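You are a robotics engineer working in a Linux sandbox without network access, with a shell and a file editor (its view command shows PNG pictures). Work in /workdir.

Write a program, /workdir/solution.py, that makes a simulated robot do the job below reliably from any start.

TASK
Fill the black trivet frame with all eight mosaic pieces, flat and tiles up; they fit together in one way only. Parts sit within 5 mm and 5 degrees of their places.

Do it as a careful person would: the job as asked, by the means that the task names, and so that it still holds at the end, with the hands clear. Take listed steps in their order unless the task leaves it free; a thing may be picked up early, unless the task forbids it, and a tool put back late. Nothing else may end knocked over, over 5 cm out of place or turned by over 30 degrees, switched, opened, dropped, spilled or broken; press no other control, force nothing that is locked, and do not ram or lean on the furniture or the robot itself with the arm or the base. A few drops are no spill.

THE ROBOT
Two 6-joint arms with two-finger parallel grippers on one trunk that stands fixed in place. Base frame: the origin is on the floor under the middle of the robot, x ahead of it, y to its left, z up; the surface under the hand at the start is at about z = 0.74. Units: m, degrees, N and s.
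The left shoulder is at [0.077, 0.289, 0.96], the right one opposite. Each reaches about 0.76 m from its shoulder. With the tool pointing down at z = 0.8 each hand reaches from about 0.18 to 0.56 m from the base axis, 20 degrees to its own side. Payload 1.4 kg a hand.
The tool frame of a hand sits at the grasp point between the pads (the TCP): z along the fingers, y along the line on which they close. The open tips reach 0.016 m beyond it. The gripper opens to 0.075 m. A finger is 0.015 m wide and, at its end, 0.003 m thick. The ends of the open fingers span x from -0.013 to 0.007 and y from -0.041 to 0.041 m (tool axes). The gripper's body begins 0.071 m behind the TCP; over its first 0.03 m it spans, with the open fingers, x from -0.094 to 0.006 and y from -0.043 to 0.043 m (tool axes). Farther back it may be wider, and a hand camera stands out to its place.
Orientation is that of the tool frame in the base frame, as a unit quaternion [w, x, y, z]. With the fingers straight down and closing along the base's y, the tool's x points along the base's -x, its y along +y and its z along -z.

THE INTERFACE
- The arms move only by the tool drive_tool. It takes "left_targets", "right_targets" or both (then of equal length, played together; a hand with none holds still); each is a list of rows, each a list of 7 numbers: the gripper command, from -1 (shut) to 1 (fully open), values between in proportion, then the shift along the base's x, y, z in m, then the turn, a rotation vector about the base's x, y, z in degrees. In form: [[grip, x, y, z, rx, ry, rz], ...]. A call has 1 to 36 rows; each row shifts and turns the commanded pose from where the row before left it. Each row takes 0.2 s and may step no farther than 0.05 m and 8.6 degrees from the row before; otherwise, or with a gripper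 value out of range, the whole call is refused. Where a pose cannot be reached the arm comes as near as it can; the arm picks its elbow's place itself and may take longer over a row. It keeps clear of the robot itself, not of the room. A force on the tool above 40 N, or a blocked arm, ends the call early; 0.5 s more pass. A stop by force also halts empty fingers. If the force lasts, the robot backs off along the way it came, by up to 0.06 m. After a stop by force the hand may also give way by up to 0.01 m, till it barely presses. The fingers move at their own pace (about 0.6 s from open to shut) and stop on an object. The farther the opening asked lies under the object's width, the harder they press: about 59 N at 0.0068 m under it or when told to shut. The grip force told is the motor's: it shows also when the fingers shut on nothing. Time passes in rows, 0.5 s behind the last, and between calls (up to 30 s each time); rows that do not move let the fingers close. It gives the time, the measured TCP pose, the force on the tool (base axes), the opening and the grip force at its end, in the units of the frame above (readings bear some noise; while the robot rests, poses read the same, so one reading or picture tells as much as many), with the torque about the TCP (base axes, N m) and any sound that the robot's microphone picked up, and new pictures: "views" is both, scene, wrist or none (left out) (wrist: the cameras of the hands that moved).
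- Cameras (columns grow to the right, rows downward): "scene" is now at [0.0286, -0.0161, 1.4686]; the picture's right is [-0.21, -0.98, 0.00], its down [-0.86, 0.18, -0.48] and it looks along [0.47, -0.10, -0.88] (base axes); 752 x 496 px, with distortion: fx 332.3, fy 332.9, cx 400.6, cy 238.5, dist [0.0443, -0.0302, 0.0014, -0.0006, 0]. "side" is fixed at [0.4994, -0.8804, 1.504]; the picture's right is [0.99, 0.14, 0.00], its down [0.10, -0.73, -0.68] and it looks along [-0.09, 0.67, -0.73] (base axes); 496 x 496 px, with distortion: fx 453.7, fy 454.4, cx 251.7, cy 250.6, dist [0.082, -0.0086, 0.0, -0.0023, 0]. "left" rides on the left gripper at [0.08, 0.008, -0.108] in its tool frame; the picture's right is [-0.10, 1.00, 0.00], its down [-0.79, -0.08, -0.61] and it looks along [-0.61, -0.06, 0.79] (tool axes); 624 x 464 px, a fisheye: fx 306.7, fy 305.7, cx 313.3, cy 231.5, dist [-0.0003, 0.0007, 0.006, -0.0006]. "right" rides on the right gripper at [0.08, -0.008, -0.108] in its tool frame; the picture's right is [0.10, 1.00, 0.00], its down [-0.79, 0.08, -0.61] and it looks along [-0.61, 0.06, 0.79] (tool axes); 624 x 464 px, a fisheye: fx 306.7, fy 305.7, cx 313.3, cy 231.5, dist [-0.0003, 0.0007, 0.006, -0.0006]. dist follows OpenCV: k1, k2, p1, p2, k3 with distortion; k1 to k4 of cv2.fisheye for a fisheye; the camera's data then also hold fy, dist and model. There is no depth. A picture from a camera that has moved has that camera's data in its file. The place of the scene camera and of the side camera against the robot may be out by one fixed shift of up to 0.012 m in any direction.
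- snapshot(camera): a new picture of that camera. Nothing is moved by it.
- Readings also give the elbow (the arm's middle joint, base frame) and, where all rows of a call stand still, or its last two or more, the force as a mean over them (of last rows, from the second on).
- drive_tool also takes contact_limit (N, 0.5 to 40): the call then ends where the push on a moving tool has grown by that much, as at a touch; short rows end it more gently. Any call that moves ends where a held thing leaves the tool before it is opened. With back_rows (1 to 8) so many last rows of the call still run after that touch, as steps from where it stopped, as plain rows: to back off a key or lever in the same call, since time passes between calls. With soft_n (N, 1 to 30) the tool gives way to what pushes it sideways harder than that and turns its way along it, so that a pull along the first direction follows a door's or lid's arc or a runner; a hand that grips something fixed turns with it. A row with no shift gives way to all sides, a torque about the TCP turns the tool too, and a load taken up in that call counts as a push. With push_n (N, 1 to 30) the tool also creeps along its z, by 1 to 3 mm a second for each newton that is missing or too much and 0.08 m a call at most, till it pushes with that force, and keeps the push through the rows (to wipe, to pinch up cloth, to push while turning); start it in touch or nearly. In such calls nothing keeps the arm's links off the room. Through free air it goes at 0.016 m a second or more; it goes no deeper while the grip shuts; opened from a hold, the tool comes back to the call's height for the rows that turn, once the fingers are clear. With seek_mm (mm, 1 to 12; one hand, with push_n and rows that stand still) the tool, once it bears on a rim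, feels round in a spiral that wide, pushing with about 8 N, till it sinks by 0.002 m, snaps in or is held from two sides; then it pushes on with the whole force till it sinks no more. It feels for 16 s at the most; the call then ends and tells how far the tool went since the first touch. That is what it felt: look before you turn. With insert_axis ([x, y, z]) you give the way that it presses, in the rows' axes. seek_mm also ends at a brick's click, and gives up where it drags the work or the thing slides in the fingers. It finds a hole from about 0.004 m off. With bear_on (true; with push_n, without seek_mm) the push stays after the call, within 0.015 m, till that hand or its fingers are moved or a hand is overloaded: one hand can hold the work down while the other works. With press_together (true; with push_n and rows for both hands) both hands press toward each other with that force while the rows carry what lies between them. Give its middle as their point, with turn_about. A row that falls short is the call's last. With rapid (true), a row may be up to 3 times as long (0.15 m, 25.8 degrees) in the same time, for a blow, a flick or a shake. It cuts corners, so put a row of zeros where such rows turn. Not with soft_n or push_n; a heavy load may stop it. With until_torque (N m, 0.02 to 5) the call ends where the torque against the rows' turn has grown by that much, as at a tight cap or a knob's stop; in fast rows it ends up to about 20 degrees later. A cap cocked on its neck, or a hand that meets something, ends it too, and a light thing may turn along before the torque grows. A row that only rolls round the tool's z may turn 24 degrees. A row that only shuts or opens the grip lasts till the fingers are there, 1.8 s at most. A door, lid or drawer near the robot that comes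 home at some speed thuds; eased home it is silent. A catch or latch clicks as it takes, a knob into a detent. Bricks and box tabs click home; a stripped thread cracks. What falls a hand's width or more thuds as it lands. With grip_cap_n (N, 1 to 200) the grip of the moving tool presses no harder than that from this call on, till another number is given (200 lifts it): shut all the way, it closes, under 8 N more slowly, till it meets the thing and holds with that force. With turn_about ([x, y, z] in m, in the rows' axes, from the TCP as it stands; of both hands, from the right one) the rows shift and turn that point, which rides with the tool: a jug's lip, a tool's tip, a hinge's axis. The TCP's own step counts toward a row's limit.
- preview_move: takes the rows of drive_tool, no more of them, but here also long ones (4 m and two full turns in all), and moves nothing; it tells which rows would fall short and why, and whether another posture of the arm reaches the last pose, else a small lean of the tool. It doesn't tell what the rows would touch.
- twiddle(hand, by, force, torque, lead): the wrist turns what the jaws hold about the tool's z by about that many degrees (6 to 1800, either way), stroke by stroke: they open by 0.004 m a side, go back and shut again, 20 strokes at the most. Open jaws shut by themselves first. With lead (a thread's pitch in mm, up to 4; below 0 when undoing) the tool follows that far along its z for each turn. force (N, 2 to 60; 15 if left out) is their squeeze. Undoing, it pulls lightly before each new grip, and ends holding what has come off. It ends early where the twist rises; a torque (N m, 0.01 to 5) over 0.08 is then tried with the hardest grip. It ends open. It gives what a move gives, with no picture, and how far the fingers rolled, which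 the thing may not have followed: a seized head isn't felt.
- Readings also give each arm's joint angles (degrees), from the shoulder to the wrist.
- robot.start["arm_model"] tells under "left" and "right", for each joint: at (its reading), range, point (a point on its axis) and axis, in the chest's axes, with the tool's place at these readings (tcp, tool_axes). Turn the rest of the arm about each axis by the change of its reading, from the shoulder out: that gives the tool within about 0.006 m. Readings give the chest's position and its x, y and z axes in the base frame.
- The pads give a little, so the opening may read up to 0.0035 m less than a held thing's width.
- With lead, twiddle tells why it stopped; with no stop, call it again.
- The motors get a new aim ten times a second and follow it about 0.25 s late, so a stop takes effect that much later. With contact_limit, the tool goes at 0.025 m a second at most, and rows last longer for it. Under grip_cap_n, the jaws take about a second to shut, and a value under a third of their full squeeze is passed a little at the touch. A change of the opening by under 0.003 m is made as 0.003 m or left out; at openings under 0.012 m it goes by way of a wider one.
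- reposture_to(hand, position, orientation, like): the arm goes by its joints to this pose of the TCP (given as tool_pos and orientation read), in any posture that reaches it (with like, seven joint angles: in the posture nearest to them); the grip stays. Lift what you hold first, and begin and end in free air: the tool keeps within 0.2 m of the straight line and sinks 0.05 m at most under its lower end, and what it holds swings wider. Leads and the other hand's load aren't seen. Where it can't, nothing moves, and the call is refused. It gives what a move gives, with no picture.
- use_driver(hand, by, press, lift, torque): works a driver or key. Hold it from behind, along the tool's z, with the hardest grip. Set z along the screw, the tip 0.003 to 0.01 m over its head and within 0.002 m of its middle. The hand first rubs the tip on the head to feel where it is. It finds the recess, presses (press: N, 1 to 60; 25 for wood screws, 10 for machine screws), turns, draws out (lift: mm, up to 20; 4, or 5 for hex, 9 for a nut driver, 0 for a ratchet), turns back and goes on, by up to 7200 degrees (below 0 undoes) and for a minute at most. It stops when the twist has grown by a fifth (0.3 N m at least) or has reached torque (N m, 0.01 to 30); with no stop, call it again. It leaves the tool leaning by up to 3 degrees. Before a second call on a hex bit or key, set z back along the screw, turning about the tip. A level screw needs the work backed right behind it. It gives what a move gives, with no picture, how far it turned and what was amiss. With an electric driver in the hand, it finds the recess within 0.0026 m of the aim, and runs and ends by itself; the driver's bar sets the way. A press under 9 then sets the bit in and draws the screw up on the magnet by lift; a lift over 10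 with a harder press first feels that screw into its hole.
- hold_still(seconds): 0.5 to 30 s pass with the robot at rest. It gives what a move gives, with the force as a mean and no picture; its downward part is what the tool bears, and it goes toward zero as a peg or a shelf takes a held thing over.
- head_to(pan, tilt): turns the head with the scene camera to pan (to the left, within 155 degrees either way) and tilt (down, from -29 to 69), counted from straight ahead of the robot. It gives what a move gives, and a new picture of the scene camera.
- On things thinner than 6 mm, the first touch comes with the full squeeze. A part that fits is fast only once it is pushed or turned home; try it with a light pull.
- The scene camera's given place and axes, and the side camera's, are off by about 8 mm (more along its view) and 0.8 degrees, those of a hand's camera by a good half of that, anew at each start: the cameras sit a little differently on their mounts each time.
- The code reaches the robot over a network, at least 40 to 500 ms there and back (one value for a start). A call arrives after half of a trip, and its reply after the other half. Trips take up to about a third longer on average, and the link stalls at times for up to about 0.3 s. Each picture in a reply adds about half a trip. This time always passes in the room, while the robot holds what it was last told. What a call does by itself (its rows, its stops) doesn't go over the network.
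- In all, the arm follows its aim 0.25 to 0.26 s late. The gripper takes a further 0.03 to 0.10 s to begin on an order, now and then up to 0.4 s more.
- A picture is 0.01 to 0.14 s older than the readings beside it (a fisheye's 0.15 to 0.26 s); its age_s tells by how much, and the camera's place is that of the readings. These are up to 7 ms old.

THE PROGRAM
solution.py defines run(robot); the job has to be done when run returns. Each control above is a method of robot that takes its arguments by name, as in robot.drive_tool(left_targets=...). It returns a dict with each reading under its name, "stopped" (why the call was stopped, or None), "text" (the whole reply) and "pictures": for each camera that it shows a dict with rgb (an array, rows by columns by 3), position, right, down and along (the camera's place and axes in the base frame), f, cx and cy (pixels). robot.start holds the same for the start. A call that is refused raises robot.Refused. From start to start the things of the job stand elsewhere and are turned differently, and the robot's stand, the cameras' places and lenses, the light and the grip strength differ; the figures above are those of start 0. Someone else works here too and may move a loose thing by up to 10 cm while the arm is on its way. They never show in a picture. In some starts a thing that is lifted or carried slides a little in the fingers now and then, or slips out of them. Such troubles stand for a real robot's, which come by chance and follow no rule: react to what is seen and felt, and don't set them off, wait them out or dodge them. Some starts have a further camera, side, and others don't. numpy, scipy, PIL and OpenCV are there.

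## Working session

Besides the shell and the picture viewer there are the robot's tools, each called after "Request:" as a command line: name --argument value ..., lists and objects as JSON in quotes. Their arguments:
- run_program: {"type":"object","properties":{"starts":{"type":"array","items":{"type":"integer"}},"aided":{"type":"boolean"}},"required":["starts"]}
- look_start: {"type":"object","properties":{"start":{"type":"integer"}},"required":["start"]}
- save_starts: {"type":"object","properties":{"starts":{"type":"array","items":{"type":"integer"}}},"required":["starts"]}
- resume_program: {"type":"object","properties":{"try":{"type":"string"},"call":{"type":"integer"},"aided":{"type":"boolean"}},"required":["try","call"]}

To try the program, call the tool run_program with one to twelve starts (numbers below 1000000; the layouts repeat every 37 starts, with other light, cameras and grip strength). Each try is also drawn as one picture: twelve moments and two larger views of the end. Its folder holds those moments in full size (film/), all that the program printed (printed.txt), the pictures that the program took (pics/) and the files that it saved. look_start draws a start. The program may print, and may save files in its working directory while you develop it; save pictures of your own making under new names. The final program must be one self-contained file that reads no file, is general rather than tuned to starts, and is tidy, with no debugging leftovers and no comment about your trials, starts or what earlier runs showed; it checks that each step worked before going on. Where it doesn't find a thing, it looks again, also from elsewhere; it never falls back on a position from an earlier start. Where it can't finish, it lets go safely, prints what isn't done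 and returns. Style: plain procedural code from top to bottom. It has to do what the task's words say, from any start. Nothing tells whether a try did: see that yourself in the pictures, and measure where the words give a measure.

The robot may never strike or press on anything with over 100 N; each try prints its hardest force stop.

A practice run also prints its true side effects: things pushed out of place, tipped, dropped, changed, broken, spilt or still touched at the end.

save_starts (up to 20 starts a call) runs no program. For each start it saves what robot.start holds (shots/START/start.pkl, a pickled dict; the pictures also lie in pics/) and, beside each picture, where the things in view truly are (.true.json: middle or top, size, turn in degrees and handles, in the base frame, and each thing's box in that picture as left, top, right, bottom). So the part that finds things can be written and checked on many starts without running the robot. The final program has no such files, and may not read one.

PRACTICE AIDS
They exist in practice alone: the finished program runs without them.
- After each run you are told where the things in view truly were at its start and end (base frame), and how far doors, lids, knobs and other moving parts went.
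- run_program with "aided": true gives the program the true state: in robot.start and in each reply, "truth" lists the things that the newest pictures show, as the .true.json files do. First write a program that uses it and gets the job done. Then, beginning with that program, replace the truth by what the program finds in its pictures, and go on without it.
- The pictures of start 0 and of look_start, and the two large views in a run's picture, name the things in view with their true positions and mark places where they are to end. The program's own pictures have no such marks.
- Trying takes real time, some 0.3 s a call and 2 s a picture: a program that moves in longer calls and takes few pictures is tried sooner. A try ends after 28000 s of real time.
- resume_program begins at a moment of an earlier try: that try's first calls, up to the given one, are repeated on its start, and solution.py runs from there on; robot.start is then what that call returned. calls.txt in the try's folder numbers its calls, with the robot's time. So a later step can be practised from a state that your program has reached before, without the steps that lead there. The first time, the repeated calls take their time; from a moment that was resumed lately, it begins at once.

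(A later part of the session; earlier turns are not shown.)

```bash
cd /workdir; cat dev/vis.py
```

```text
import cv2
import numpy as np
from scipy.spatial.transform import Rotation

# ---------------------------------------------------------------- the mosaic

TILING = ["red    red    red    grey   grey   grey",
          "red    yellow yellow grey   teal   grey",
          "red    yellow orange orange teal   teal",
          "blue   orange orange teal   teal   green",
          "blue   orange white  green  green  green",
          "blue   blue   white  white  white  green"]
TINT = {"red": (0.89, -0.11), "yellow": (0.17, -0.96), "orange": (0.49, -0.73), "blue": (-0.49, 0.45),
        "teal": (-0.94, 0.03), "green": (-0.42, -0.55), "grey": (-0.07, 0.05), "white": (0.0, 0.0)}
TABLE_TINT = np.array([-0.08, -0.11])
PIECES = list(TINT)
TABLE_Z = 0.74
PITCH, TILE_HALF, PIECE_HALF, PIECE_H = 0.026, 0.01125, 0.0125, 0.016
FRAME_HALF, POCKET_HALF, FRAME_H, FLOOR_H = 0.0864, 0.0785, 0.015, 0.004
AXES = np.array([[1.0, 0, 0], [0, 1, 0], [-1, 0, 0], [0, -1, 0]])
UP = np.array([0.0, 0, 1])

SOLVED = {n: np.array([[(2.5 - r) * PITCH, (2.5 - c) * PITCH, 0.0] for r, row in enumerate(TILING)
                       for c, word in enumerate(row.split()) if word == n]) for n in PIECES}
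HOME = {n: (c.min(0) + c.max(0)) / 2 for n, c in SOLVED.items()}
CELLS = {n: SOLVED[n] - HOME[n] for n in PIECES}


# ---------------------------------------------------------------- poses

def turn(vector):
    return Rotation.from_rotvec(vector).as_matrix()


def turn_of(rotation):
    return Rotation.from_matrix(rotation).as_rotvec()


def pose(position, rotation=np.eye(3)):
    result = np.eye(4)
    result[:3, :3], result[:3, 3] = rotation, position
    return result


def flat(position, yaw):
    return pose(position, turn(UP * yaw))


def yaw_of(t):
    return np.arctan2(t[1, 0] - t[0, 1], t[0, 0] + t[1, 1])


def tilt_of(t):
    return np.degrees(np.arccos(np.clip(t[2, 2], -1, 1)))


def wrap(angle):
    return (angle + np.pi) % (2 * np.pi) - np.pi


def inverse(t):
    return pose(-t[:3, :3].T @ t[:3, 3], t[:3, :3].T)


def apply(t, points):
    return points @ t[:3, :3].T + t[:3, 3]


def nudged(t, step):
    """The pose shifted by step[:3] and turned about its own origin by step[3:]."""
    return pose(t[:3, 3] + step[:3], turn(step[3:]) @ t[:3, :3])


def gap(a, b):
    """The step that nudges pose b onto pose a."""
    return np.r_[a[:3, 3] - b[:3, 3], turn_of(a[:3, :3] @ b[:3, :3].T)]


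def ramp(x, low, high):
    return np.clip((x - low) / (high - low), 0, 1)


# ---------------------------------------------------------------- pictures

def camera_pose(picture):
    axes = np.stack([picture["right"], picture["down"], picture["along"]], 1)
    return pose(picture["position"], Rotation.from_matrix(axes).as_matrix())


def project(view, points):
    """Pixels of points given in the camera's frame."""
    x, y, z = points[..., 0], points[..., 1], points[..., 2]
    k = view["dist"]
    if view["model"] == "fisheye":
        r = np.hypot(x, y) + 1e-12
        a = np.arctan2(r, z)
        a2 = a * a
        scale = a * (1 + a2 * (k[0] + a2 * (k[1] + a2 * (k[2] + a2 * k[3])))) / r
        u, v = x * scale, y * scale
    else:
        z = np.maximum(z, 1e-3)
        x, y = x / z, y / z
        r2 = np.minimum(x * x + y * y, 2.5)
        scale = 1 + r2 * (k[0] + r2 * (k[1] + r2 * k[4]))
        u = x * scale + 2 * k[2] * x * y + k[3] * (r2 + 2 * x * x)
        v = y * scale + k[2] * (r2 + 2 * y * y) + 2 * k[3] * x * y
    return np.stack([view["f"] * u + view["cx"], view["fy"] * v + view["cy"]], -1)


def sample(image, pixels, outside=0.0):
    """The image's values at these pixels, interpolated."""
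    count = pixels[..., 0].size
    grid = np.zeros((count // 1024 + 1, 1024, 2), np.float32)
    grid.reshape(-1, 2)[:count] = pixels.reshape(-1, 2)
    values = cv2.remap(image, grid, None, cv2.INTER_LINEAR, borderValue=outside)
    return values.reshape(-1, *image.shape[2:])[:count].reshape(pixels.shape[:-1] + image.shape[2:])


def make_view(picture, hidden=None):
    """A picture with its colours measured against those of the table top."""
    view = dict(picture)
    smooth = cv2.GaussianBlur(picture["rgb"].astype(np.float32), (0, 0), 0.7)
    logs = np.log(cv2.GaussianBlur(smooth, (0, 0), 0.8) + 8)
    tint = np.stack([logs[..., 0] - logs[..., 1], logs[..., 2] - logs[..., 1]], -1)
    light = logs.mean(-1)
    rows, columns = np.indices(light.shape)
    clear = np.ones(light.shape, np.uint8)
    if picture["model"] == "fisheye":
        clear[np.hypot(columns - picture["cx"], rows - picture["cy"]) > 325] = 0
    if hidden is not None:
        clear[hidden > 0] = 0
    clear = cv2.erode(clear, np.ones((5, 5)), borderValue=0).astype(np.float32)
    green = -tint.sum(-1)
    table = (clear > 0) & (green > 0.1) & (green < 0.45) & (np.abs(tint[..., 0] + 0.06) < 0.2) & (light > 3.8)
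    base = np.median(tint[table], 0) if table.any() else TABLE_TINT
    tint = tint - base + TABLE_TINT
    table = ramp(np.linalg.norm(tint - TABLE_TINT, axis=-1), 0.11, 0.05).astype(np.float32) * clear
    level = np.median(light[table > 0.5]) if table.max() > 0.5 else np.median(light)
    weight = cv2.blur(table, (61, 61))
    local = (cv2.blur(table * (light - level), (61, 61))) / (weight + 0.03)
    view.update(smooth=smooth, tint=tint.astype(np.float32), light=light - level - local, table=table, clear=clear)
    return view


def likeness(view, name):
    """How well each pixel suits the colour of this thing, from 0 to 1."""
    tint, light = view["tint"], view["light"]
    strength = np.linalg.norm(tint, axis=-1)
    if name == "frame":
        result = ramp(strength, 0.16, 0.1) * ramp(light, -0.25, -0.5) * (1 - view["table"])
    elif name == "white":
        result = ramp(strength, 0.11, 0.06) * ramp(light, 0.05, 0.3)
    elif name == "grey":
        result = ramp(np.linalg.norm(tint - TINT[name], axis=-1), 0.085, 0.04) * ramp(light, -0.75, -0.45)
    else:
        aim = np.array(TINT[name]) / np.linalg.norm(TINT[name])
        least = 0.2 if name == "green" else 0.13
        result = ramp(tint @ aim / (strength + 1e-6), 0.95, 0.985) * ramp(strength, least, least + 0.12)
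    return (result * view["clear"]).astype(np.float32)


# ---------------------------------------------------------------- finding things

def probes(name, eye):
    """Points in a thing's own frame that should show its colour, and points around it that should not."""
    if name == "frame":
        points, _, outward, _ = frame_edges(eye, inner=False)
        return points[::2] - 0.004 * outward[::2], points[::2] + 0.005 * outward[::2]
    cells = CELLS[name]
    corners = 0.006 * (AXES + np.roll(AXES, 1, 0))
    inside = (cells[:, None] + corners).reshape(-1, 3)
    outside = np.array([c + 0.0185 * a for c in cells for a in AXES
                        if np.linalg.norm(cells - c - PITCH * a, axis=1).min() > 0.001])
    return inside + PIECE_H * UP, outside + PIECE_H * UP


def match(view, camera, name, guess, reach, yaws, step):
    """The best fit by colour among poses shifted and turned in the plane of a guess: (score, pose)."""
    like, to_camera = likeness(view, name), inverse(camera) @ guess
    inside, outside = probes(name, apply(inverse(guess), camera[:3, 3]))
    line = np.arange(-round(reach / step), round(reach / step) + 1) * step
    shifts = np.stack([*np.meshgrid(line, line), np.zeros((len(line), len(line)))], -1).reshape(-1, 1, 3)
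    around = view["table"] if name == "frame" else view["clear"] - like
    best = (-1.0, guess)
    for yaw in yaws:
        pixels = project(view, apply(to_camera, shifts + np.r_[inside, outside] @ turn(UP * yaw).T))
        seen = sample(view["clear"], pixels)
        n = len(inside)
        own = sample(like, pixels[:, :n]).sum(1) / (seen[:, :n].sum(1) + 0.1 * n)
        other = (sample(around, pixels[:, n:]).sum(1) + 0.5) / (seen[:, n:].sum(1) + 1)
        score = own * other - 0.02 * (np.linalg.norm(shifts[:, 0], axis=1) / max(reach, 0.02)) ** 2
        if score.max() > best[0]:
            best = (score.max(), guess @ flat(shifts[score.argmax(), 0], yaw))
    return best


def tile_edges(name):
    """Points on the edges of a piece's tile faces, with the edges' directions and outward normals."""
    along = np.roll(AXES, 1, 0)
    spots = np.array([-0.007, -0.0025, 0.0025, 0.007])
    ring = (AXES[:, None] * TILE_HALF + along[:, None] * spots[:, None]).reshape(-1, 3)
    count = len(CELLS[name])
    points = (CELLS[name][:, None] + ring).reshape(-1, 3) + PIECE_H * UP
    return (points, np.tile(np.repeat(along, 4, 0), (count, 1)), np.tile(np.repeat(AXES, 4, 0), (count, 1)),
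            np.zeros(len(points), int))


def frame_edges(eye, inner=True):
    """The same for the frame's outline (kind 1) and the top edges of its inner walls (kind 2) as seen from eye."""
    parts = []
    spots = np.linspace(-1, 1, 24)[:, None]
    for outward, along in zip(AXES, np.roll(AXES, 1, 0)):
        facing = eye @ outward > FRAME_HALF
        lines = [(outward * FRAME_HALF + UP * (0 if facing else FRAME_H), FRAME_HALF - 0.005, outward, 1)]
        if inner and eye @ outward < POCKET_HALF - 0.25 * eye[2]:
            lines.append((outward * POCKET_HALF + UP * FRAME_H, POCKET_HALF - 0.005, -outward, 2))
        for middle, half, normal, kind in lines:
            parts.append((middle + spots * half * along, np.tile(along, (24, 1)), np.tile(normal, (24, 1)),
                          np.full(24, kind)))
    return tuple(np.concatenate(p) for p in zip(*parts))


def boxes_of(name):
    """A thing as boxes in its own frame: (middles, half sizes)."""
    if name == "frame":
        wall = (FRAME_HALF - POCKET_HALF) / 2
        across = np.abs(AXES) * wall + np.abs(np.roll(AXES, 1, 0)) * FRAME_HALF
        return AXES * (POCKET_HALF + wall) + UP * FRAME_H / 2, across + UP * FRAME_H / 2
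    return CELLS[name] + UP * PIECE_H / 2, np.tile([PIECE_HALF, PIECE_HALF, PIECE_H / 2], (len(CELLS[name]), 1))


def covered(points, eye, things):
    """Which of the points these things hide from the eye."""
    result = np.zeros(len(points), bool)
    for name, place in things.items():
        middles, halves = boxes_of(name)
        start = apply(inverse(place), points)[:, None]
        ray = apply(inverse(place), eye) - start + 1e-12
        low, high = (middles - halves - start) / ray, (middles + halves - start) / ray
        enter, leave = np.minimum(low, high).max(-1), np.maximum(low, high).min(-1)
        result |= ((enter < leave) & (leave > 0.002) & (enter < 1)).any(1)
    return result


def edge_offsets(view, pixels, normals, inward, outward, kinds):
    """Where the picture's edge lies along each normal, in pixels; nan where there is none."""
    steps = np.arange(-np.ceil(inward.max()) - 1, np.ceil(outward.max()) + 1.1, 0.5)
    sideways = normals[:, ::-1] * [1, -1]
    line = pixels[:, None] + normals[:, None] * steps[:, None]
    colours = sum(sample(view["smooth"], line + s * sideways[:, None]) for s in (-1.5, 0, 1.5)) / 3
    change = colours[:, 2:] - colours[:, :-2]
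    slope = np.linalg.norm(change, axis=-1)
    slope[kinds == 1] = np.maximum(change[kinds == 1] @ np.float32([0.3, 1.3, 0.1]), 0)
    slope[kinds == 2] = np.maximum(-change[kinds == 2].sum(-1), 0)
    left, middle, right, steps = slope[:, :-2], slope[:, 1:-1], slope[:, 2:], steps[2:-2]
    height = middle * ((middle >= left) & (middle > right) & (steps >= -inward[:, None]) & (steps <= outward[:, None]))
    share = np.where(kinds == 0, 0.3, 0.99)[:, None]
    peaks = height > np.maximum(4.0, share * height.max(1, keepdims=True))
    rows, first = np.arange(len(pixels)), peaks.argmax(1)
    a, b, c = left[rows, first], middle[rows, first], right[rows, first]
    offsets = steps[first] + 0.25 * (a - c) / np.minimum(a - 2 * b + c, -1e-6)
    return np.where(peaks.any(1), offsets, np.nan)


def linearise(view, camera, points, tangents, outward):
    """Pixels of edge points, the edges' normals in the picture, and pixels along these per metre that a point moves."""
    local = apply(inverse(camera), points)
    pixels = project(view, local)
    jacobian = (project(view, local[:, None] + 1e-5 * camera[:3, :3]) - pixels[:, None]) / 1e-5
    normals = np.einsum("ni,nij->nj", tangents, jacobian)[:, ::-1] * [1, -1]
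    normals /= np.linalg.norm(normals, axis=1, keepdims=True)
    gain = np.einsum("nij,nj->ni", jacobian, normals)
    sign = np.sign((gain * outward).sum(1))[:, None]
    return pixels, normals * sign, gain * sign


def robust_step(rows, offsets, stiffness, pull, spread):
    """The step that best explains the offsets, heeding strays little and held by springs to the pull."""
    step = np.zeros(len(pull))
    for width in np.geomspace(spread, 0.5, 6):
        weight = 1 / (1 + ((offsets - rows @ step) / width) ** 2)
        step = np.linalg.solve(rows.T * weight @ rows + np.diag(stiffness),
                               rows.T @ (weight * offsets) + stiffness * pull)
    return step


def fit(view, camera, things, slack, others=None, ranges=(0.005, 0.003, 0.0015, 0.0015), debug=None):
    """Moves the camera and the things till their edges lie on the picture's.

    slack gives, for each of them, how far it may be off (shifts and turns in base axes). Returns the camera,
    the things, and for each thing the number of edge points in view and the share of them that fit."""
    names = list(things)
    poses = [camera] + [things[n] for n in names]
    priors = list(poses)
    stiffness = 1 / np.concatenate([slack["camera"]] + [slack[n] for n in names]) ** 2
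    quality = {}
    for reach in ranges:
        eye = poses[0][:3, 3]
        placed = {**(others or {}), **dict(zip(names, poses[1:]))}
        rows, offsets = [], []
        for i, name in enumerate(names, 1):
            place = poses[i]
            points, tangents, outward, kinds = (frame_edges(apply(inverse(place), eye)) if name == "frame"
                                                else tile_edges(name))
            points, tangents, outward = apply(place, points), tangents @ place[:3, :3].T, outward @ place[:3, :3].T
            pixels, normals, gain = linearise(view, poses[0], points, tangents, outward)
            scale = (gain * outward).sum(1)
            rest = {n: t for n, t in placed.items() if n != name and np.linalg.norm(gap(t, place)[:3]) < 0.17}
            beyond = np.where(kinds == 0, 0.0, 0.002)[:, None]
            good = ((sample(view["clear"], pixels) > 0.99) & (scale > 200)
                    & ~covered(points - 0.0025 * outward + 0.001 * UP, eye, rest)
                    & ~covered(points + beyond * outward + 0.001 * UP, eye, rest))
            quality[name] = (int(good.sum()), 0.0)
            if not good.any():
                continue
            span = np.maximum(reach * scale[good], 1.5)
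            found = edge_offsets(view, pixels[good], normals[good], span, span, kinds[good])
            quality[name] = (int(good.sum()), float(np.mean(np.abs(found) < 0.9)))
            if debug is not None:
                debug[name] = (pixels[good], normals[good], found, np.flatnonzero(good), scale[good], kinds[good])
            keep = np.flatnonzero(good)[np.isfinite(found)]
            row = np.zeros((len(keep), 6 * len(poses)))
            row[:, :6] = -np.c_[gain[keep], np.cross(points[keep] - eye, gain[keep])]
            row[:, 6 * i:6 * i + 6] = np.c_[gain[keep], np.cross(points[keep] - place[:3, 3], gain[keep])]
            rows.append(row)
            offsets.append(found[np.isfinite(found)])
        if not rows:
            break
        rows, offsets = np.concatenate(rows), np.concatenate(offsets)
        pull = np.concatenate([gap(a, b) for a, b in zip(priors, poses)])
        step = robust_step(rows, offsets, stiffness, pull, max(reach * 800, 1.0))
        poses = [nudged(t, s) for t, s in zip(poses, step.reshape(-1, 6))]
    return poses[0], dict(zip(names, poses[1:])), quality


def search(view, camera, name, zone):
    """Looks for a thing lying on the table in a zone (x from, to, y from, to): candidates (score, pose), best first."""
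    xs, ys = np.arange(zone[0], zone[1], 0.004), np.arange(zone[2], zone[3], 0.004)
    grid = np.stack([*np.meshgrid(xs, ys, indexing="ij"), np.full((len(xs), len(ys)), TABLE_Z + PIECE_H)], -1)
    like = sample(likeness(view, name), project(view, apply(inverse(camera), grid)))
    size = 12 if name == "frame" else 5
    blob = cv2.GaussianBlur(like, (0, 0), size) - 1.5 * cv2.GaussianBlur(like, (0, 0), 2.2 * size)
    tops = np.argwhere((blob >= cv2.dilate(blob, np.ones((11, 11)))) & (blob > 0.01))
    found = []
    for i, j in sorted(tops, key=lambda t: -blob[t[0], t[1]])[:5]:
        yaws = np.radians(np.arange(-45, 45, 5) if name == "frame" else np.arange(0, 360, 10))
        _, place = match(view, camera, name, pose([xs[i], ys[j], TABLE_Z]), 0.024, yaws, 0.004)
        found.append(match(view, camera, name, place, 0.004, np.radians(np.arange(-6, 7, 2)), 0.001))
    return sorted(found, key=lambda f: -f[0])


# ---------------------------------------------------------------- the hand's own outline

FINGER_TIP = np.array([0.0056, 0.0026, 0.0161])
FINGER_OUTSIDE = np.array([[0.0056, 0.0033, 0.0152], [0.0056, 0.0081, -0.0114], [0.0056, 0.0234, -0.0476],
                           [0.0056, 0.0242, -0.0645]])
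FINGER_INSIDE = np.array([[-0.0086, 0.0004, 0.0132], [-0.0236, 0.0008, -0.0039], [-0.0531, 0.0027, -0.0369]])
PALM = np.array([[0.0056, -0.065, -0.06], [0.0056, 0, -0.06], [0.0056, 0.065, -0.06], [0.0056, 0.07, -0.16],
                 [0.0056, -0.07, -0.16]])


def gripper_mask(picture, mount, width):
    """The part of a hand camera's picture that the gripper takes up."""
    mask = np.zeros(picture["rgb"].shape[:2], np.uint8)
    finger = np.r_[[[-0.07, 0.002, -0.058]], FINGER_INSIDE[::-1], [[-0.003, 0, 0.015], FINGER_TIP], FINGER_OUTSIDE]
    for outline in [PALM] + [(finger + [0, width / 2, 0]) * [1, side, 1] for side in (-1, 1)]:
        cv2.fillPoly(mask, [np.round(project(picture, apply(inverse(mount), outline))).astype(np.int32)], 1)
    return mask


def fit_mount(picture, mount, width):
    """The hand camera's true pose in the tool frame, from the open fingers' outline, and the share of it that fits."""
    view = make_view(picture)
    parts = [(FINGER_TIP, [0, 1, 0], [0, 0, 1])] * 3
    for line, normal in ((FINGER_OUTSIDE, [0, 1, 0]), (FINGER_INSIDE, [0, -1, 0])):
        for a, b in zip(line[:-1], line[1:]):
            parts += [(a + t * (b - a), b - a, normal) for t in np.arange(0.1, 0.95, 0.004 / np.linalg.norm(b - a))]
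    points, tangents, outward = np.array(parts, float).transpose(1, 0, 2)
    points, tangents, outward = (np.r_[v, v * [1, -1, 1]] for v in (points + [0, width / 2, 0], tangents, outward))
    line = np.arange(-0.0144, 0.0145, 0.0012)
    shifts = np.stack(np.meshgrid(line, line, line), -1).reshape(-1, 1, 3)
    normals = linearise(view, mount, points, tangents, outward)[1]
    pixels = project(view, apply(inverse(mount), points - shifts))
    contrast = np.linalg.norm(sample(view["smooth"], pixels + 2 * normals)
                              - sample(view["smooth"], pixels - 2 * normals), axis=-1)
    found = nudged(mount, np.r_[shifts[np.minimum(contrast, 50).mean(1).argmax(), 0], 0, 0, 0])
    stiffness = 1 / np.array([0.01] * 3 + [0.006] * 3) ** 2
    for span in (4.0, 3.0, 2.5):
        pixels, normals, gain = linearise(view, found, points, tangents, outward)
        spans = np.full(len(points), span)
        offsets = edge_offsets(view, pixels, normals, spans, spans, np.ones(len(points), int))
        rows = -np.c_[gain, np.cross(points - found[:3, 3], gain)]
        keep = np.isfinite(offsets)
        found = nudged(found, robust_step(rows[keep], offsets[keep], stiffness, gap(mount, found), span / 2))
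    return found, np.mean(np.abs(offsets) < 0.9)
```

```bash
cd /workdir; cat dev/arm.py; cat dev/hook.py; cat dev/dbg.py
```

```text
from vis import *
from types import SimpleNamespace
# ---------------------------------------------------------------- the arms

HANDS = ("left", "right")
WRIST_IN_TOOL = np.array([-0.044, 0.0, -0.1663])
WRIST_LINK = 0.074
DOWN = np.diag([-1.0, 1.0, -1.0])
OPEN_WIDTH = 0.075


def tool_turn(yaw, lean):
    """The tool pointing down, its fingers leaning away from its camera by lean, heading for yaw."""
    return turn(UP * yaw) @ turn([0, -lean, 0]) @ DOWN


def read_tool(reply, hand):
    w, x, y, z = reply[hand + "_orientation"]
    return pose(reply[hand + "_tool_pos"], Rotation.from_quat([x, y, z, w]).as_matrix())


def make_arm(start, hand):
    """What is known of an arm: its links, where it is read and commanded, and how far it truly lies off."""
    points = np.array(start["arm_model"][hand]["point"]) + start["chest position"]
    read = read_tool(start, hand)
    return SimpleNamespace(
        hand=hand, side=1 if hand == "left" else -1, axis=points[0] * [1, 1, 0],
        shoulder=np.array([np.linalg.norm((points[1] - points[0])[:2]), points[1, 2]]),
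        upper=np.linalg.norm(points[3] - points[1]), fore=np.linalg.norm(points[4] - points[3]),
        read=read, command=read, error=np.zeros(6), mount=inverse(read) @ camera_pose(start["pictures"][hand]),
        calibrated=False, opening=OPEN_WIDTH, width=start[hand + "_width"], picture=None, held=None, hold=None)


def bearing(arm, tools):
    """The direction in which the arm points when its tool has this pose."""
    wrist = tools[..., :3, 3] + tools[..., :3, :3] @ WRIST_IN_TOOL - arm.axis
    return np.arctan2(wrist[..., 1], wrist[..., 0])


def leeway(arm, tools):
    """How far tool poses lie inside the arm's reach, in m (a degree of a joint counts as 2 mm)."""
    wrist = tools[..., :3, 3] + tools[..., :3, :3] @ WRIST_IN_TOOL - arm.axis
    radius = np.hypot(wrist[..., 0], wrist[..., 1])
    out = wrist * [1, 1, 0] / radius[..., None]
    x, z = tools[..., :3, 0], tools[..., :3, 2]
    lean = np.arctan2((z * out).sum(-1), -z[..., 2])
    swing = np.arcsin((z * np.cross(UP, out)).sum(-1))
    inward = -out * np.cos(lean)[..., None] - UP * np.sin(lean)[..., None]
    roll = np.arccos(np.clip((x * inward).sum(-1), -1, 1))
    ahead = radius - WRIST_LINK * np.sin(lean) - arm.shoulder[0]
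    above = wrist[..., 2] + WRIST_LINK * np.cos(lean) - arm.shoulder[1]
    span = np.hypot(ahead, above)
    fold = np.arccos(np.clip((span ** 2 + arm.fore ** 2 - arm.upper ** 2) / (2 * span * arm.fore), -1, 1))
    pitch = 76 + np.degrees(np.arctan2(above, ahead) - fold - lean)
    angles = np.minimum.reduce([118 - np.degrees(roll), 88 - np.abs(pitch), 80 - np.degrees(np.abs(swing)),
                                100 - np.degrees(np.abs(bearing(arm, tools)))])
    return np.minimum.reduce([arm.upper + arm.fore - span, span - 0.13, 0.002 * angles])


def error_at(arm, tool):
    """The arm's error (true less read) in base axes; it turns with the arm."""
    return (arm.error.reshape(2, 3) @ turn(UP * bearing(arm, tool)).T).ravel()


def true_tool(arm):
    return nudged(arm.read, error_at(arm, arm.read))


def as_read(arm, tool):
    """What the arm reads when its tool truly has this pose."""
    return nudged(tool, -error_at(arm, tool))


def raised(tool, height):
    return nudged(tool, np.r_[UP * height, 0, 0, 0])


def drawn_in(arm, tool, margin=0.008):
    """The pose, brought toward the arm's base as far as it takes to reach it."""
    for _ in range(80):
        if leeway(arm, tool) >= margin:
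            break
        way = bearing(arm, tool)
        tool = nudged(tool, -0.002 * np.array([np.cos(way), np.sin(way), 0, 0, 0, 0]))
    return tool


# ---------------------------------------------------------------- moving

class Trouble(Exception):
    """A step did not work out."""


def take_reply(job, reply):
    for arm in job.arms.values():
        arm.read, arm.width = read_tool(reply, arm.hand), reply[arm.hand + "_width"]
        arm.picture = (reply.get("pictures") or {}).get(arm.hand)
    job.reply = reply


def follow(job, arm, poses, look=False, **options):
    """Drives a hand through these commanded poses; tells whether it got to the last."""
    poses = list(poses) + [poses[-1]] * look
    while poses:
        batch, poses = poses[:36], poses[36:]
        steps = [gap(b, a) for a, b in zip([arm.command] + batch, batch)]
        grip = float(np.clip(2 * arm.opening / OPEN_WIDTH - 1, -1, 1))
        rows = [[grip, *s[:3].tolist(), *np.degrees(s[3:]).tolist()] for s in steps]
        views = {"views": "wrist"} if look and not poses else {}
        reply = job.robot.drive_tool(**{arm.hand + "_targets": rows}, **views, **options)
        take_reply(job, reply)
        if reply["stopped"] or "out of reach" in reply["text"]:
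            arm.command = arm.read
            return False
        arm.command = batch[-1]
    return True


def path(arm, start, goal, pace):
    """Poses along the straight line, easing in and out, turning the way round that the wrist allows."""
    headings = [np.arctan2(-t[0, 1], t[1, 1]) for t in (start, goal)]
    bearings = [bearing(arm, t) for t in (start, goal)]
    rolls = [wrap(h - b) for h, b in zip(headings, bearings)]
    swing = bearings[1] + rolls[1] - bearings[0] - rolls[0]
    rest = turn_of(turn(-UP * swing) @ goal[:3, :3] @ start[:3, :3].T)
    shift = goal[:3, 3] - start[:3, 3]
    count = int(1.5 * max(np.linalg.norm(shift) / pace, np.degrees(abs(swing) + np.linalg.norm(rest)) / 8)) + 1
    shares = np.arange(1, count + 1) / count
    shares = shares * shares * (3 - 2 * shares)
    return [pose(start[:3, 3] + s * shift, turn(UP * swing * s) @ turn(rest * s) @ start[:3, :3]) for s in shares]


def move(job, arm, goal, look=False, pace=0.04, **options):
    """Moves the tool straight to a commanded pose."""
    return follow(job, arm, path(arm, arm.command, goal, pace), look, **options)


def set_opening(job, arm, opening, look=False):
    arm.opening = opening
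    follow(job, arm, [arm.command], look)


def park(job, arm):
    """Lifts the hand and swings it out to its own side, out of the scene camera's view."""
    way = arm.side * np.radians(60)
    goal = pose(arm.axis + [0.28 * np.cos(way), 0.28 * np.sin(way), TABLE_Z + 0.17], tool_turn(way, 0))
    if np.linalg.norm(gap(goal, arm.command)[:3]) < 0.01:
        return
    high = drawn_in(arm, raised(arm.command, max(0, TABLE_Z + 0.09 - arm.command[2, 3])))
    follow(job, arm, path(arm, arm.command, high, 0.04) + path(arm, high, goal, 0.045))


# ---------------------------------------------------------------- looking

ON_TABLE = np.array([0.02, 0.02, 1e-5, 1e-4, 1e-4, 0.2])
ANYHOW = np.array([0.02, 0.02, 0.01, 0.1, 0.1, 0.2])
LEVELLING = np.array([1e-5, 1e-5, 0.01, 0.04, 0.04, 1e-5])
FIXED = np.full(6, 1e-6)
WIDE = (0.007, 0.006, 0.004, 0.003, 0.002, 0.0015, 0.0015)


def hand_view(job, arm):
    if arm.picture is None:
        arm.picture = job.robot.snapshot(camera=arm.hand)["pictures"][arm.hand]
    return make_view(arm.picture, gripper_mask(arm.picture, arm.mount, arm.width))


def see_held(arm, view):
    """Measures how the piece sits in the fingers, and masks it in the view; tells whether it was made out."""
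    name, camera = arm.held, arm.mount
    best = None
    for guess in (arm.hold, match(view, camera, name, arm.hold, 0.008, np.radians([-4, -2, 0, 2, 4]), 0.001)[1]):
        _, found, quality = fit(view, camera, {name: guess}, {"camera": FIXED, name: np.array([0.004] * 3 + [0.1] * 3)},
                                ranges=WIDE[2:], debug=DEBUG)
        if best is None or quality[name][1] > best[1][1] + 0.03:
            best = (found[name], quality[name])
        if best[1][1] > 0.8:
            break
    LOG("held", name, best[1], np.round(gap(best[0], arm.hold) * [1e3, 1e3, 1e3, 57.3, 57.3, 57.3], 1))
    seen = best[1][0] >= 12 and best[1][1] > 0.6
    if seen:
        arm.hold = best[0]
    corners = np.array([[x, y, z] for x in (-1, 1) for y in (-1, 1) for z in (-1, 1)])
    for middle, half in zip(*boxes_of(name)):
        pixels = project(view, apply(inverse(camera) @ arm.hold, middle + corners * (half + 0.0012)))
        cv2.fillConvexPoly(view["clear"], cv2.convexHull(np.round(pixels).astype(np.int32)), 0)
    return seen


def look(job, arm, reach=0.012, loose=()):
    """Updates the hand's true pose and the places of the things near it; returns the names of those made out.

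    The things named in loose may lie at any height and tilt."""
    DEBUG.clear()
    view = hand_view(job, arm)
    seen = [arm.held] if arm.held and see_held(arm, view) else []
    tool = true_tool(arm)
    camera = tool @ arm.mount
    yaws = np.radians(np.arange(-9, 10, 3) if reach < 0.03 else np.arange(-15, 16, 5))
    guesses = {}
    for name, place in job.things.items():
        if name != arm.held and np.linalg.norm(gap(place, tool)[:2]) < (0.3 if name == "frame" else 0.22):
            score, guess = match(view, camera, name, place, reach, yaws, max(reach / 14, 0.0015))
            if score > 0.3:
                guesses[name] = guess
    found = {}
    for attempt in range(2):
        if not guesses:
            break
        slack = {"camera": LEVELLING, **{n: ANYHOW if n in loose else ON_TABLE for n in guesses}}
        others = {n: t for n, t in job.things.items() if n not in guesses and n != arm.held}
        fitted, places, quality = fit(view, camera, guesses, slack, others, WIDE, DEBUG)
        found = {n: t for n, t in places.items() if quality[n][0] >= 20 and quality[n][1] > 0.6}
        if len(found) == len(guesses):
            break
        guesses = {n: guesses[n] for n in found}
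    LOG("look", {n: "%d/%.2f" % quality[n] for n in found}, view=view)
    if not found:
        return seen
    tool = fitted @ inverse(arm.mount)
    swing = np.median([gap(job.things[n], t)[5] for n, t in found.items()])
    swing = np.clip(swing + gap(tool, arm.read)[5], -0.1, 0.1) - gap(tool, arm.read)[5]
    gauge = flat(arm.read[:3, 3] * [1, 1, 0], swing) @ pose(-tool[:3, 3] * [1, 1, 0])
    found = {n: gauge @ t for n, t in found.items()}
    arm.error = (gap(gauge @ tool, arm.read).reshape(2, 3) @ turn(UP * bearing(arm, arm.read))).ravel()
    update_map(job, found)
    return seen + list(found)


def update_map(job, found):
    """Enters new places; the things that were not seen keep their places relative to those that were."""
    shift = np.median([gap(t, job.things[n]) for n, t in found.items()], 0) * [1, 1, 0, 0, 0, 0]
    tray = [n for n in ["frame"] + job.placed if n in found]
    carried = found[tray[0]] @ inverse(job.things[tray[0]]) if tray else pose(shift[:3])
    for name, place in job.things.items():
        if name in found:
            job.things[name] = found[name]
        elif name == "frame" or name in job.placed:
            job.things[name] = carried @ place
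        elif len(found) >= 2:
            job.things[name] = nudged(place, shift)


def calibrate(job, arm):
    """Finds where the hand's camera truly sits."""
    hand_view(job, arm)
    mount, share = fit_mount(arm.picture, inverse(arm.read) @ camera_pose(arm.picture), arm.width)
    LOG("mount", arm.hand, np.round(gap(mount, arm.mount)[:3] * 1000, 1), share)
    if share > 0.7:
        arm.mount, arm.calibrated = mount, True


def survey(job):
    """Finds the things on the table with the scene camera."""
    picture = job.robot.snapshot(camera="scene")["pictures"]["scene"]
    view, camera = make_view(picture), camera_pose(picture)
    for name in ["frame"] + PIECES:
        found = search(view, camera, name, (0.15, 0.85, -0.85, 0.6))
        LOG("survey", name, [(round(s, 2), t[:2, 3].round(3).tolist()) for s, t in found[:2]])
        if found:
            job.things[name] = found[0][1]


DEBUG = {}
def LOG(*a, **k): pass
import sys,os,pickle,numpy as np,cv2
from dbg import draw
np.set_printoptions(precision=2,suppress=True,linewidth=220)
class Wrap:
    def __init__(s,robot):
        s._r=robot; s.start=robot.start; s.Refused=robot.Refused; s.n=0; s.log=[]; s.last=robot.start
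    def __getattr__(s,k):
        f=getattr(s._r,k)
        def g(**kw):
            r=f(**kw); s.n+=1
            if r.get('stopped') or 'out of reach' in r['text']: print('   !call',s.n,k,r.get('stopped'),[l for l in r['text'].split('\n') if 'out of reach' in l])
            s.log.append((k,kw,{a:({c:{x:y for x,y in p.items() if x!='rgb'} for c,p in b.items()} if a=='pictures' else b) for a,b in r.items()}))
            s.last=r
            return r
        return g
def install(mod,robot,images=True):
    w=Wrap(robot); os.makedirs('dbg',exist_ok=True)
    def LOG(*a,view=None):
        print('[%d]'%w.n,*a)
        if view is not None and images: cv2.imwrite('dbg/%04d.jpg'%w.n,draw(view,mod.DEBUG,s=1.6),[1,85])
    mod.LOG=LOG
    return w
from vis import *
def tool_of(r,h):
    q=r[h+'_orientation']; return pose(r[h+'_tool_pos'],Rotation.from_quat([q[1],q[2],q[3],q[0]]).as_matrix())
def draw(view,debug,s=2.4,gamma=.75):
    im=cv2.resize((255*(view['rgb'][...,::-1]/255.)**gamma).astype(np.uint8),None,fx=s,fy=s,interpolation=cv2.INTER_CUBIC)
    cl=cv2.resize(view['clear'],None,fx=s,fy=s); e=cv2.Canny((cl*255).astype(np.uint8),50,100); im[e>0]=(255,128,0)
    for n,(px,nr,f,*_) in debug.items():
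        for p,k,o in zip(px,nr,f):
            q=((p+.5)*s-.5); c=(0,255,0) if abs(o)<.9 else (0,0,255)
            cv2.circle(im,tuple((q*16).astype(int)),16,c,-1,cv2.LINE_AA,4)
    return im
```

```bash
cd /workdir/runs/006_start9; ls; head -24 printed.txt | cut -c1-220; grep tool-in-frame printed.txt | sed 's/  */ /g' | cut -c1-200
```

```text
calls.txt
dbg
film
film.png
log.pkl
pics
printed.txt
solution.py
[0] mount left [2.6 3.5 3.5] 0.8918918918918919
[0] mount right [-10.7  -1.4   3.4] 0.8783783783783784
[3] survey frame [(np.float64(0.87), [0.524, -0.132]), (np.float64(0.18), [0.17, -0.083])]
[3] survey red [(np.float64(0.87), [0.483, 0.042]), (np.float64(0.1), [0.219, 0.283])]
[3] survey yellow [(np.float64(0.81), [0.368, -0.275]), (np.float64(0.21), [0.266, 0.354])]
[3] survey orange [(np.float64(0.74), [0.427, -0.509]), (np.float64(0.2), [0.255, -0.515])]
[3] survey blue [(np.float64(0.86), [0.628, -0.449])]
[3] survey teal [(np.float64(0.87), [0.338, -0.078])]
[3] survey green [(np.float64(0.87), [0.615, 0.204])]
[3] survey grey [(np.float64(0.87), [0.486, -0.35]), (np.float64(0.17), [0.238, -0.869])]
[3] survey white [(np.float64(0.87), [0.482, 0.174]), (np.float64(0.59), [0.668, 0.011])]
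[4] look {'frame': '117/1.00', 'red': '80/0.97', 'grey': '42/0.98'}
    high err [ 0.    0.    0.28  1.18 -1.9   1.59] cmd-read [-0.21  1.39 -0.5  -0.13  0.09  0.15] tool-in-frame [  0.99 -34.8  110.78   1.71  -1.7   24.78]
[5] look {'frame': '106/0.99', 'red': '80/0.95'}
    low err [ 0.    0.    0.84  0.92 -1.7   2.12] cmd-read [ 0.55 -1.25  2.3  -0.   -0.46 -0.62] tool-in-frame [ -1.79   1.48  58.54   3.69 -10.74  25.78]
[7] look {'frame': '101/1.00', 'red': '80/0.96'}
    rad 6 err [ 0.    0.    1.72  0.84 -1.66  2.1 ] cmd-read [-0.36 -0.96 -1.2  -0.04  0.34 -0.26] tool-in-frame [  4.5    4.62  62.92   3.54 -11.54  25.44]
[8] look {'frame': '101/1.00', 'red': '80/0.96'}
    rad 4 err [ 0.    0.    0.92  0.87 -1.69  2.09] cmd-read [ 1.14 -0.49  1.7   0.19 -0.32 -0.37] tool-in-frame [  1.17   2.67  59.22   3.41 -10.88  25.46]
[9] look {'frame': '97/1.00', 'red': '80/0.99'}
    rad 2 err [ 0.    0.    0.89  0.85 -1.5   2.16] cmd-read [ 0.84 -0.02  2.4   0.18 -0.32 -0.26] tool-in-frame [ -0.56   1.73  58.49   3.34 -10.7   25.47]
[10] look {'frame': '98/1.00', 'red': '80/1.00'}
    rad 0 err [ 0.    0.    0.55  0.87 -1.62  2.19] cmd-read [ 1.45 -0.35  2.5   0.21 -0.43 -0.37] tool-in-frame [ -2.66   0.53  58.05   3.38 -10.7   25.49]
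[11] look {'frame': '99/1.00', 'red': '80/0.97'}
 high err [ 0. 0. 0.28 1.18 -1.9 1.59] cmd-read [-0.21 1.39 -0.5 -0.13 0.09 0.15] tool-in-frame [ 0.99 -34.8 110.78 1.71 -1.7 24.78]
 low err [ 0. 0. 0.84 0.92 -1.7 2.12] cmd-read [ 0.55 -1.25 2.3 -0. -0.46 -0.62] tool-in-frame [ -1.79 1.48 58.54 3.69 -10.74 25.78]
 rad 6 err [ 0. 0. 1.72 0.84 -1.66 2.1 ] cmd-read [-0.36 -0.96 -1.2 -0.04 0.34 -0.26] tool-in-frame [ 4.5 4.62 62.92 3.54 -11.54 25.44]
 rad 4 err [ 0. 0. 0.92 0.87 -1.69 2.09] cmd-read [ 1.14 -0.49 1.7 0.19 -0.32 -0.37] tool-in-frame [ 1.17 2.67 59.22 3.41 -10.88 25.46]
 rad 2 err [ 0. 0. 0.89 0.85 -1.5 2.16] cmd-read [ 0.84 -0.02 2.4 0.18 -0.32 -0.26] tool-in-frame [ -0.56 1.73 58.49 3.34 -10.7 25.47]
 rad 0 err [ 0. 0. 0.55 0.87 -1.62 2.19] cmd-read [ 1.45 -0.35 2.5 0.21 -0.43 -0.37] tool-in-frame [ -2.66 0.53 58.05 3.38 -10.7 25.49]
 rad -2 err [ 0. 0. 0.71 0.87 -1.56 1.99] cmd-read [ 1.35 -0.28 1.9 0.21 -0.43 -0.49] tool-in-frame [ -4.47 -0.46 58.81 3.35 -10.64 25.47]
 rad -6 err [ 0. 0. 0.93 0.93 -1.6 1.97] cmd-read [ 1.45 -0.14 2.1 0.21 -0.43 -0.49] tool-in-frame [ -7.83 -2.4 58.83 3.42 -10.66 25.5 ]
 rad -4 err [ 0. 0. 1.75 0.9 -1.65 2.06] cmd-read [-0.25 -0.61 -0.3 0. 0.12 -0.38] tool-in-frame [ -4.53 -0.54 62.05 3.57 -11.28 25.5 ]
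 rad -2 err [ 0. 0. 1.53 0.78 -1.71 2.04] cmd-read [-1.25 -0.78 -0.6 -0.13 0.21 -0.38] tool-in-frame [ -2.29 0.76 62.13 3.6 -11.49 25.47]
 rad 0 err [ 0. 0. 1.72 0.89 -1.77 2.17] cmd-read [-1.05 -0.35 -1.4 -0.03 0.23 -0.26] tool-in-frame [ -0.28 1.82 63.12 3.61 -11.52 25.48]
 tan 6 err [ 0. 0. 1.83 0.78 -1.65 2.07] cmd-read [-1.54 0.24 -0.7 -0.12 0.21 -0.5 ] tool-in-frame [ -1.24 4.67 62.53 3.58 -11.41 25.55]
 tan 4 err [ 0. 0. 1.6 0.84 -1.65 2.12] cmd-read [-1.21 -0.25 -0.7 -0.12 0.21 -0.5 ] tool-in-frame [ -1.48 4.83 62.3 3.64 -11.41 25.6 ]
 tan 2 err [ 0. 0. 1.36 0.87 -1.67 2.26] cmd-read [ 0.52 0.05 0.5 0.03 -0.11 -0.27] tool-in-frame [ -2.82 3.43 60.86 3.55 -11.08 25.54]
 tan 0 err [ 0. 0. 1.1 0.85 -1.54 2.29] cmd-read [ 1.25 0.25 1.5 0.04 -0.23 -0.16] tool-in-frame [ -3.3 1.24 59.6 3.47 -10.85 25.37]
 tan -2 err [ 0. 0. 0.99 0.91 -1.59 2.29] cmd-read [ 1.37 0.15 1.4 0.14 -0.22 -0.01] tool-in-frame [ -2.37 -0.5 59.59 3.44 -10.88 25.3 ]
 tan -6 err [ 0. 0. 0.97 0.77 -1.54 2.26] cmd-read [ 1.33 0.75 2.1 0.16 -0.33 -0.02] tool-in-frame [ -1.05 -4.75 58.87 3.27 -10.77 25.28]
 tan -4 err [ 0. 0. 0.81 0.78 -1.62 2.08] cmd-read [ 1.6 1.55 1.8 0.17 -0.33 -0.13] tool-in-frame [ -0.9 -5.03 59.01 3.28 -10.84 25.24]
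 tan -2 err [ 0. 0. 0.97 0.83 -1.68 1.93] cmd-read [ 0.67 1.25 1.2 0.17 -0.2 -0.37] tool-in-frame [ -0.3 -4.15 59.77 3.35 -11. 25.31]
 tan 0 err [ 0. 0. 1.38 0.82 -1.62 1.98] cmd-read [-0.45 0.05 0. 0.01 0.12 -0.49] tool-in-frame [ 0.04 -0.5 61.38 3.48 -11.27 25.57]
 yaw 6 err [ 0. 0. 0.94 0.74 -1.69 1.93] cmd-read [ 0.35 0.85 0.5 0.27 -0.02 0.28] tool-in-frame [ -0.59 -1.63 60.44 3.36 -11.2 28.07]
 yaw 4 err [ 0. 0. 0.87 0.8 -1.68 1.98] cmd-read [ 0.95 0.95 1.2 0.26 -0.14 -0.53] tool-in-frame [ -1.47 -1.69 59.67 3.42 -11.05 27.8 ]
 yaw 2 err [ 0. 0. 1.29 0.81 -1.66 2.21] cmd-read [ 0.25 0.95 0.5 0.01 -0.09 -0.29] tool-in-frame [ -1.15 -0.45 60.79 3.58 -11.11 26.62]
 yaw 0 err [ 0. 0. 1.43 0.91 -1.65 2.02] cmd-read [ 0.05 -0.55 -0.2 -0.09 -0.02 -0.39] tool-in-frame [ -0.93 0.76 61.63 3.69 -11.16 25.44]
 yaw -2 err [ 0. 0. 1.35 0.95 -1.71 2.18] cmd-read [-0.15 -0.25 -0.3 -0.3 -0.07 -0.38] tool-in-frame [ -1.22 1.38 61.65 3.87 -11.18 24.43]
 yaw -6 err [ 0. 0. 1.7 0.91 -1.71 2.23] cmd-read [-0.55 -0.75 -1.1 -0.15 -0.06 -0.46] tool-in-frame [ -0.89 1.76 62.8 3.51 -11.18 22.22]
 yaw -4 err [ 0. 0. 1.16 0.84 -1.62 1.96] cmd-read [-0.25 0.85 0.3 -0.07 -0.28 0.11] tool-in-frame [ -2.22 0.78 60.86 3.37 -10.89 22.51]
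 yaw -2 err [ 0. 0. 1.36 0.73 -1.67 2.07] cmd-read [-0.15 0.65 0. -0.01 -0.14 0.32] tool-in-frame [ -1.2 0.04 61.36 3.3 -11.11 23.64]
 yaw 0 err [ 0. 0. 1.37 0.85 -1.57 2.04] cmd-read [-0.25 1.15 0. 0.2 0.02 0.22] tool-in-frame [ -0.78 -0.75 61.37 3.25 -11.11 24.79]
 pitch 6 err [ 0. 0. 1.8 0.85 -1.67 1.99] cmd-read [-0.45 0.55 -1.2 -0.01 0.17 0.02] tool-in-frame [-1.06 0.28 63. 2.73 -8. 25.05]
 pitch 4 err [ 0. 0. 0.17 0.98 -1.41 2. ] cmd-read [ 1.05 0.95 0.3 0.25 -0.35 0.01] tool-in-frame [-2.11 -0.35 59.87 2.82 -8.29 25.06]
 pitch 2 err [ 0. 0. 0.56 0.77 -1.58 2.08] cmd-read [ 0.85 0.85 0.9 -0.03 -0.38 0.1 ] tool-in-frame [-2.21 -0.28 59.66 3.21 -9.64 25.03]
 pitch 0 err [ 0. 0. 0.83 0.88 -1.55 1.95] cmd-read [ 1.15 -0.05 0.9 0.05 -0.35 -0.03] tool-in-frame [ -2.3 -0.43 59.93 3.49 -10.72 25.04]
 pitch -2 err [ 0. 0. 1.11 0.89 -1.6 1.97] cmd-read [ 1.45 0.05 1.2 0.02 -0.45 -0.05] tool-in-frame [ -2.23 -0.46 59.91 3.81 -11.79 25.03]
 pitch -6 err [ 0. 0. 1.25 0.85 -1.64 2.06] cmd-read [ 1.05 0.25 0.9 0.06 -0.63 0.02] tool-in-frame [ -2. -0.91 60.35 4.26 -13.92 24.99]
 pitch -4 err [ 0. 0. 2.07 0.85 -1.99 2.04] cmd-read [-0.85 -0.25 -2.1 -0.02 0.15 0.04] tool-in-frame [ 0.7 0.09 64.17 4.12 -13.92 25.01]
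 pitch -2 err [ 0. 0. 1.94 0.69 -1.6 2.11] cmd-read [-1.25 0.65 -1. -0.28 0.55 0.16] tool-in-frame [ 0.24 0.16 62.94 3.81 -12.9 24.98]
 pitch 0 err [ 0. 0. 1.45 0.85 -1.62 2. ] cmd-read [-0.85 0.35 -2.2 0.04 0.35 0.09] tool-in-frame [ -0.33 -0.12 63.65 3.41 -11.51 25.02]
 swing 6 err [ 0. 0. 2.75 0.63 -1.91 2.21] cmd-read [ 1.85 1.25 1.6 0.31 -0.22 0.03] tool-in-frame [ -2.13 0.03 61.15 6.44 -10.51 25.01]
 swing 4 err [ 0. 0. 1.57 0.88 -1.82 1.96] cmd-read [ 0.15 -0.15 -1.1 -0.16 -0. -0.14] tool-in-frame [ -0.48 -0.63 62.67 5.97 -10.87 24.94]
 swing 2 err [ 0. 0. 1.58 0.85 -1.74 1.93] cmd-read [-0.05 0.05 -1. -0.47 -0. -0.29] tool-in-frame [ -0.36 -0.71 62.58 5.13 -11.08 25.1 ]
 swing 0 err [ 0. 0. 1.68 0.92 -1.75 2.03] cmd-read [-1.25 0.15 -2.1 -0.35 0.17 -0.4 ] tool-in-frame [ 0.65 -0.29 63.78 3.96 -11.47 25.4 ]
 swing -2 err [ 0. 0. 1.41 0.92 -1.65 1.99] cmd-read [-1.25 -1.25 -2.3 -0.22 0.12 -0.3 ] tool-in-frame [ 0.67 1.07 63.71 2.67 -11.56 25.34]
 swing -6 err [ 0. 0. 1.35 1. -1.56 1.95] cmd-read [-0.85 -0.65 -2. -0.29 0.09 -0.35] tool-in-frame [ 0.08 0.5 63.35 0.56 -11.91 25.56]
 swing -4 err [ 0. 0. 1.07 0.89 -1.51 2.18] cmd-read [-0.05 0.35 0.1 0.38 0.04 -0.14] tool-in-frame [ -1.43 1.07 60.97 0.9 -11.52 25.6 ]
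 swing -2 err [ 0. 0. 1.2 0.8 -1.6 2.08] cmd-read [ 0.05 0.05 0.6 0.49 -0.11 -0.01] tool-in-frame [ -1.68 1.63 60.6 1.86 -11.24 25.35]
 swing 0 err [ 0. 0. 1.16 0.76 -1.6 2.25] cmd-read [ 1.05 0.15 1.5 0.36 -0.3 0.23] tool-in-frame [ -2.88 1.02 59.66 3.06 -10.82 25.08]
 90 0 err [ 0. 0. -0.52 1.46 -1.97 0.07] cmd-read [ 1.48 0.34 2.5 0.08 -0.48 0.52] tool-in-frame [ -0.68 0.14 56.98 1.11 -2.39 114.48]
 0 0 err [ 0. 0. 0.63 1.2 -1.95 1.36] cmd-read [-0.99 -0.49 -1. -0. -0. -0.42] tool-in-frame [-0.86 -0.63 61.63 1.71 -1.54 25.86]
 -90 0 err [ 0. 0. 1.7 1.09 -2. 1.18] cmd-read [ 0.42 -0.26 1.4 0.05 -0.32 -0.47] tool-in-frame [ -2.85 0.02 60.3 2.14 0.02 -64.25]
 0 30 err [ 0. 0. 3.72 -0.07 -1.68 1.29] cmd-read [ 0.83 0.29 1.6 0.26 -0.39 0.28] tool-in-frame [ -0.78 -1.24 62.12 6.89 -30.72 24.81]
 45 30 err [ 0. 0. 4.35 0.21 -2.65 0.98] cmd-read [-1.69 0.35 -0.7 0.1 0.12 0.31] tool-in-frame [ 3.59 0.82 65.05 18. -29.02 68.58]
 -45 30 err [ 0. 0. 2.19 0.61 -0.95 1.56] cmd-read [-0.15 -0.74 -1.2 -0.21 0.15 -0.76] tool-in-frame [ -0.84 -0.96 63.39 -3.62 -30.09 -18.77]
```

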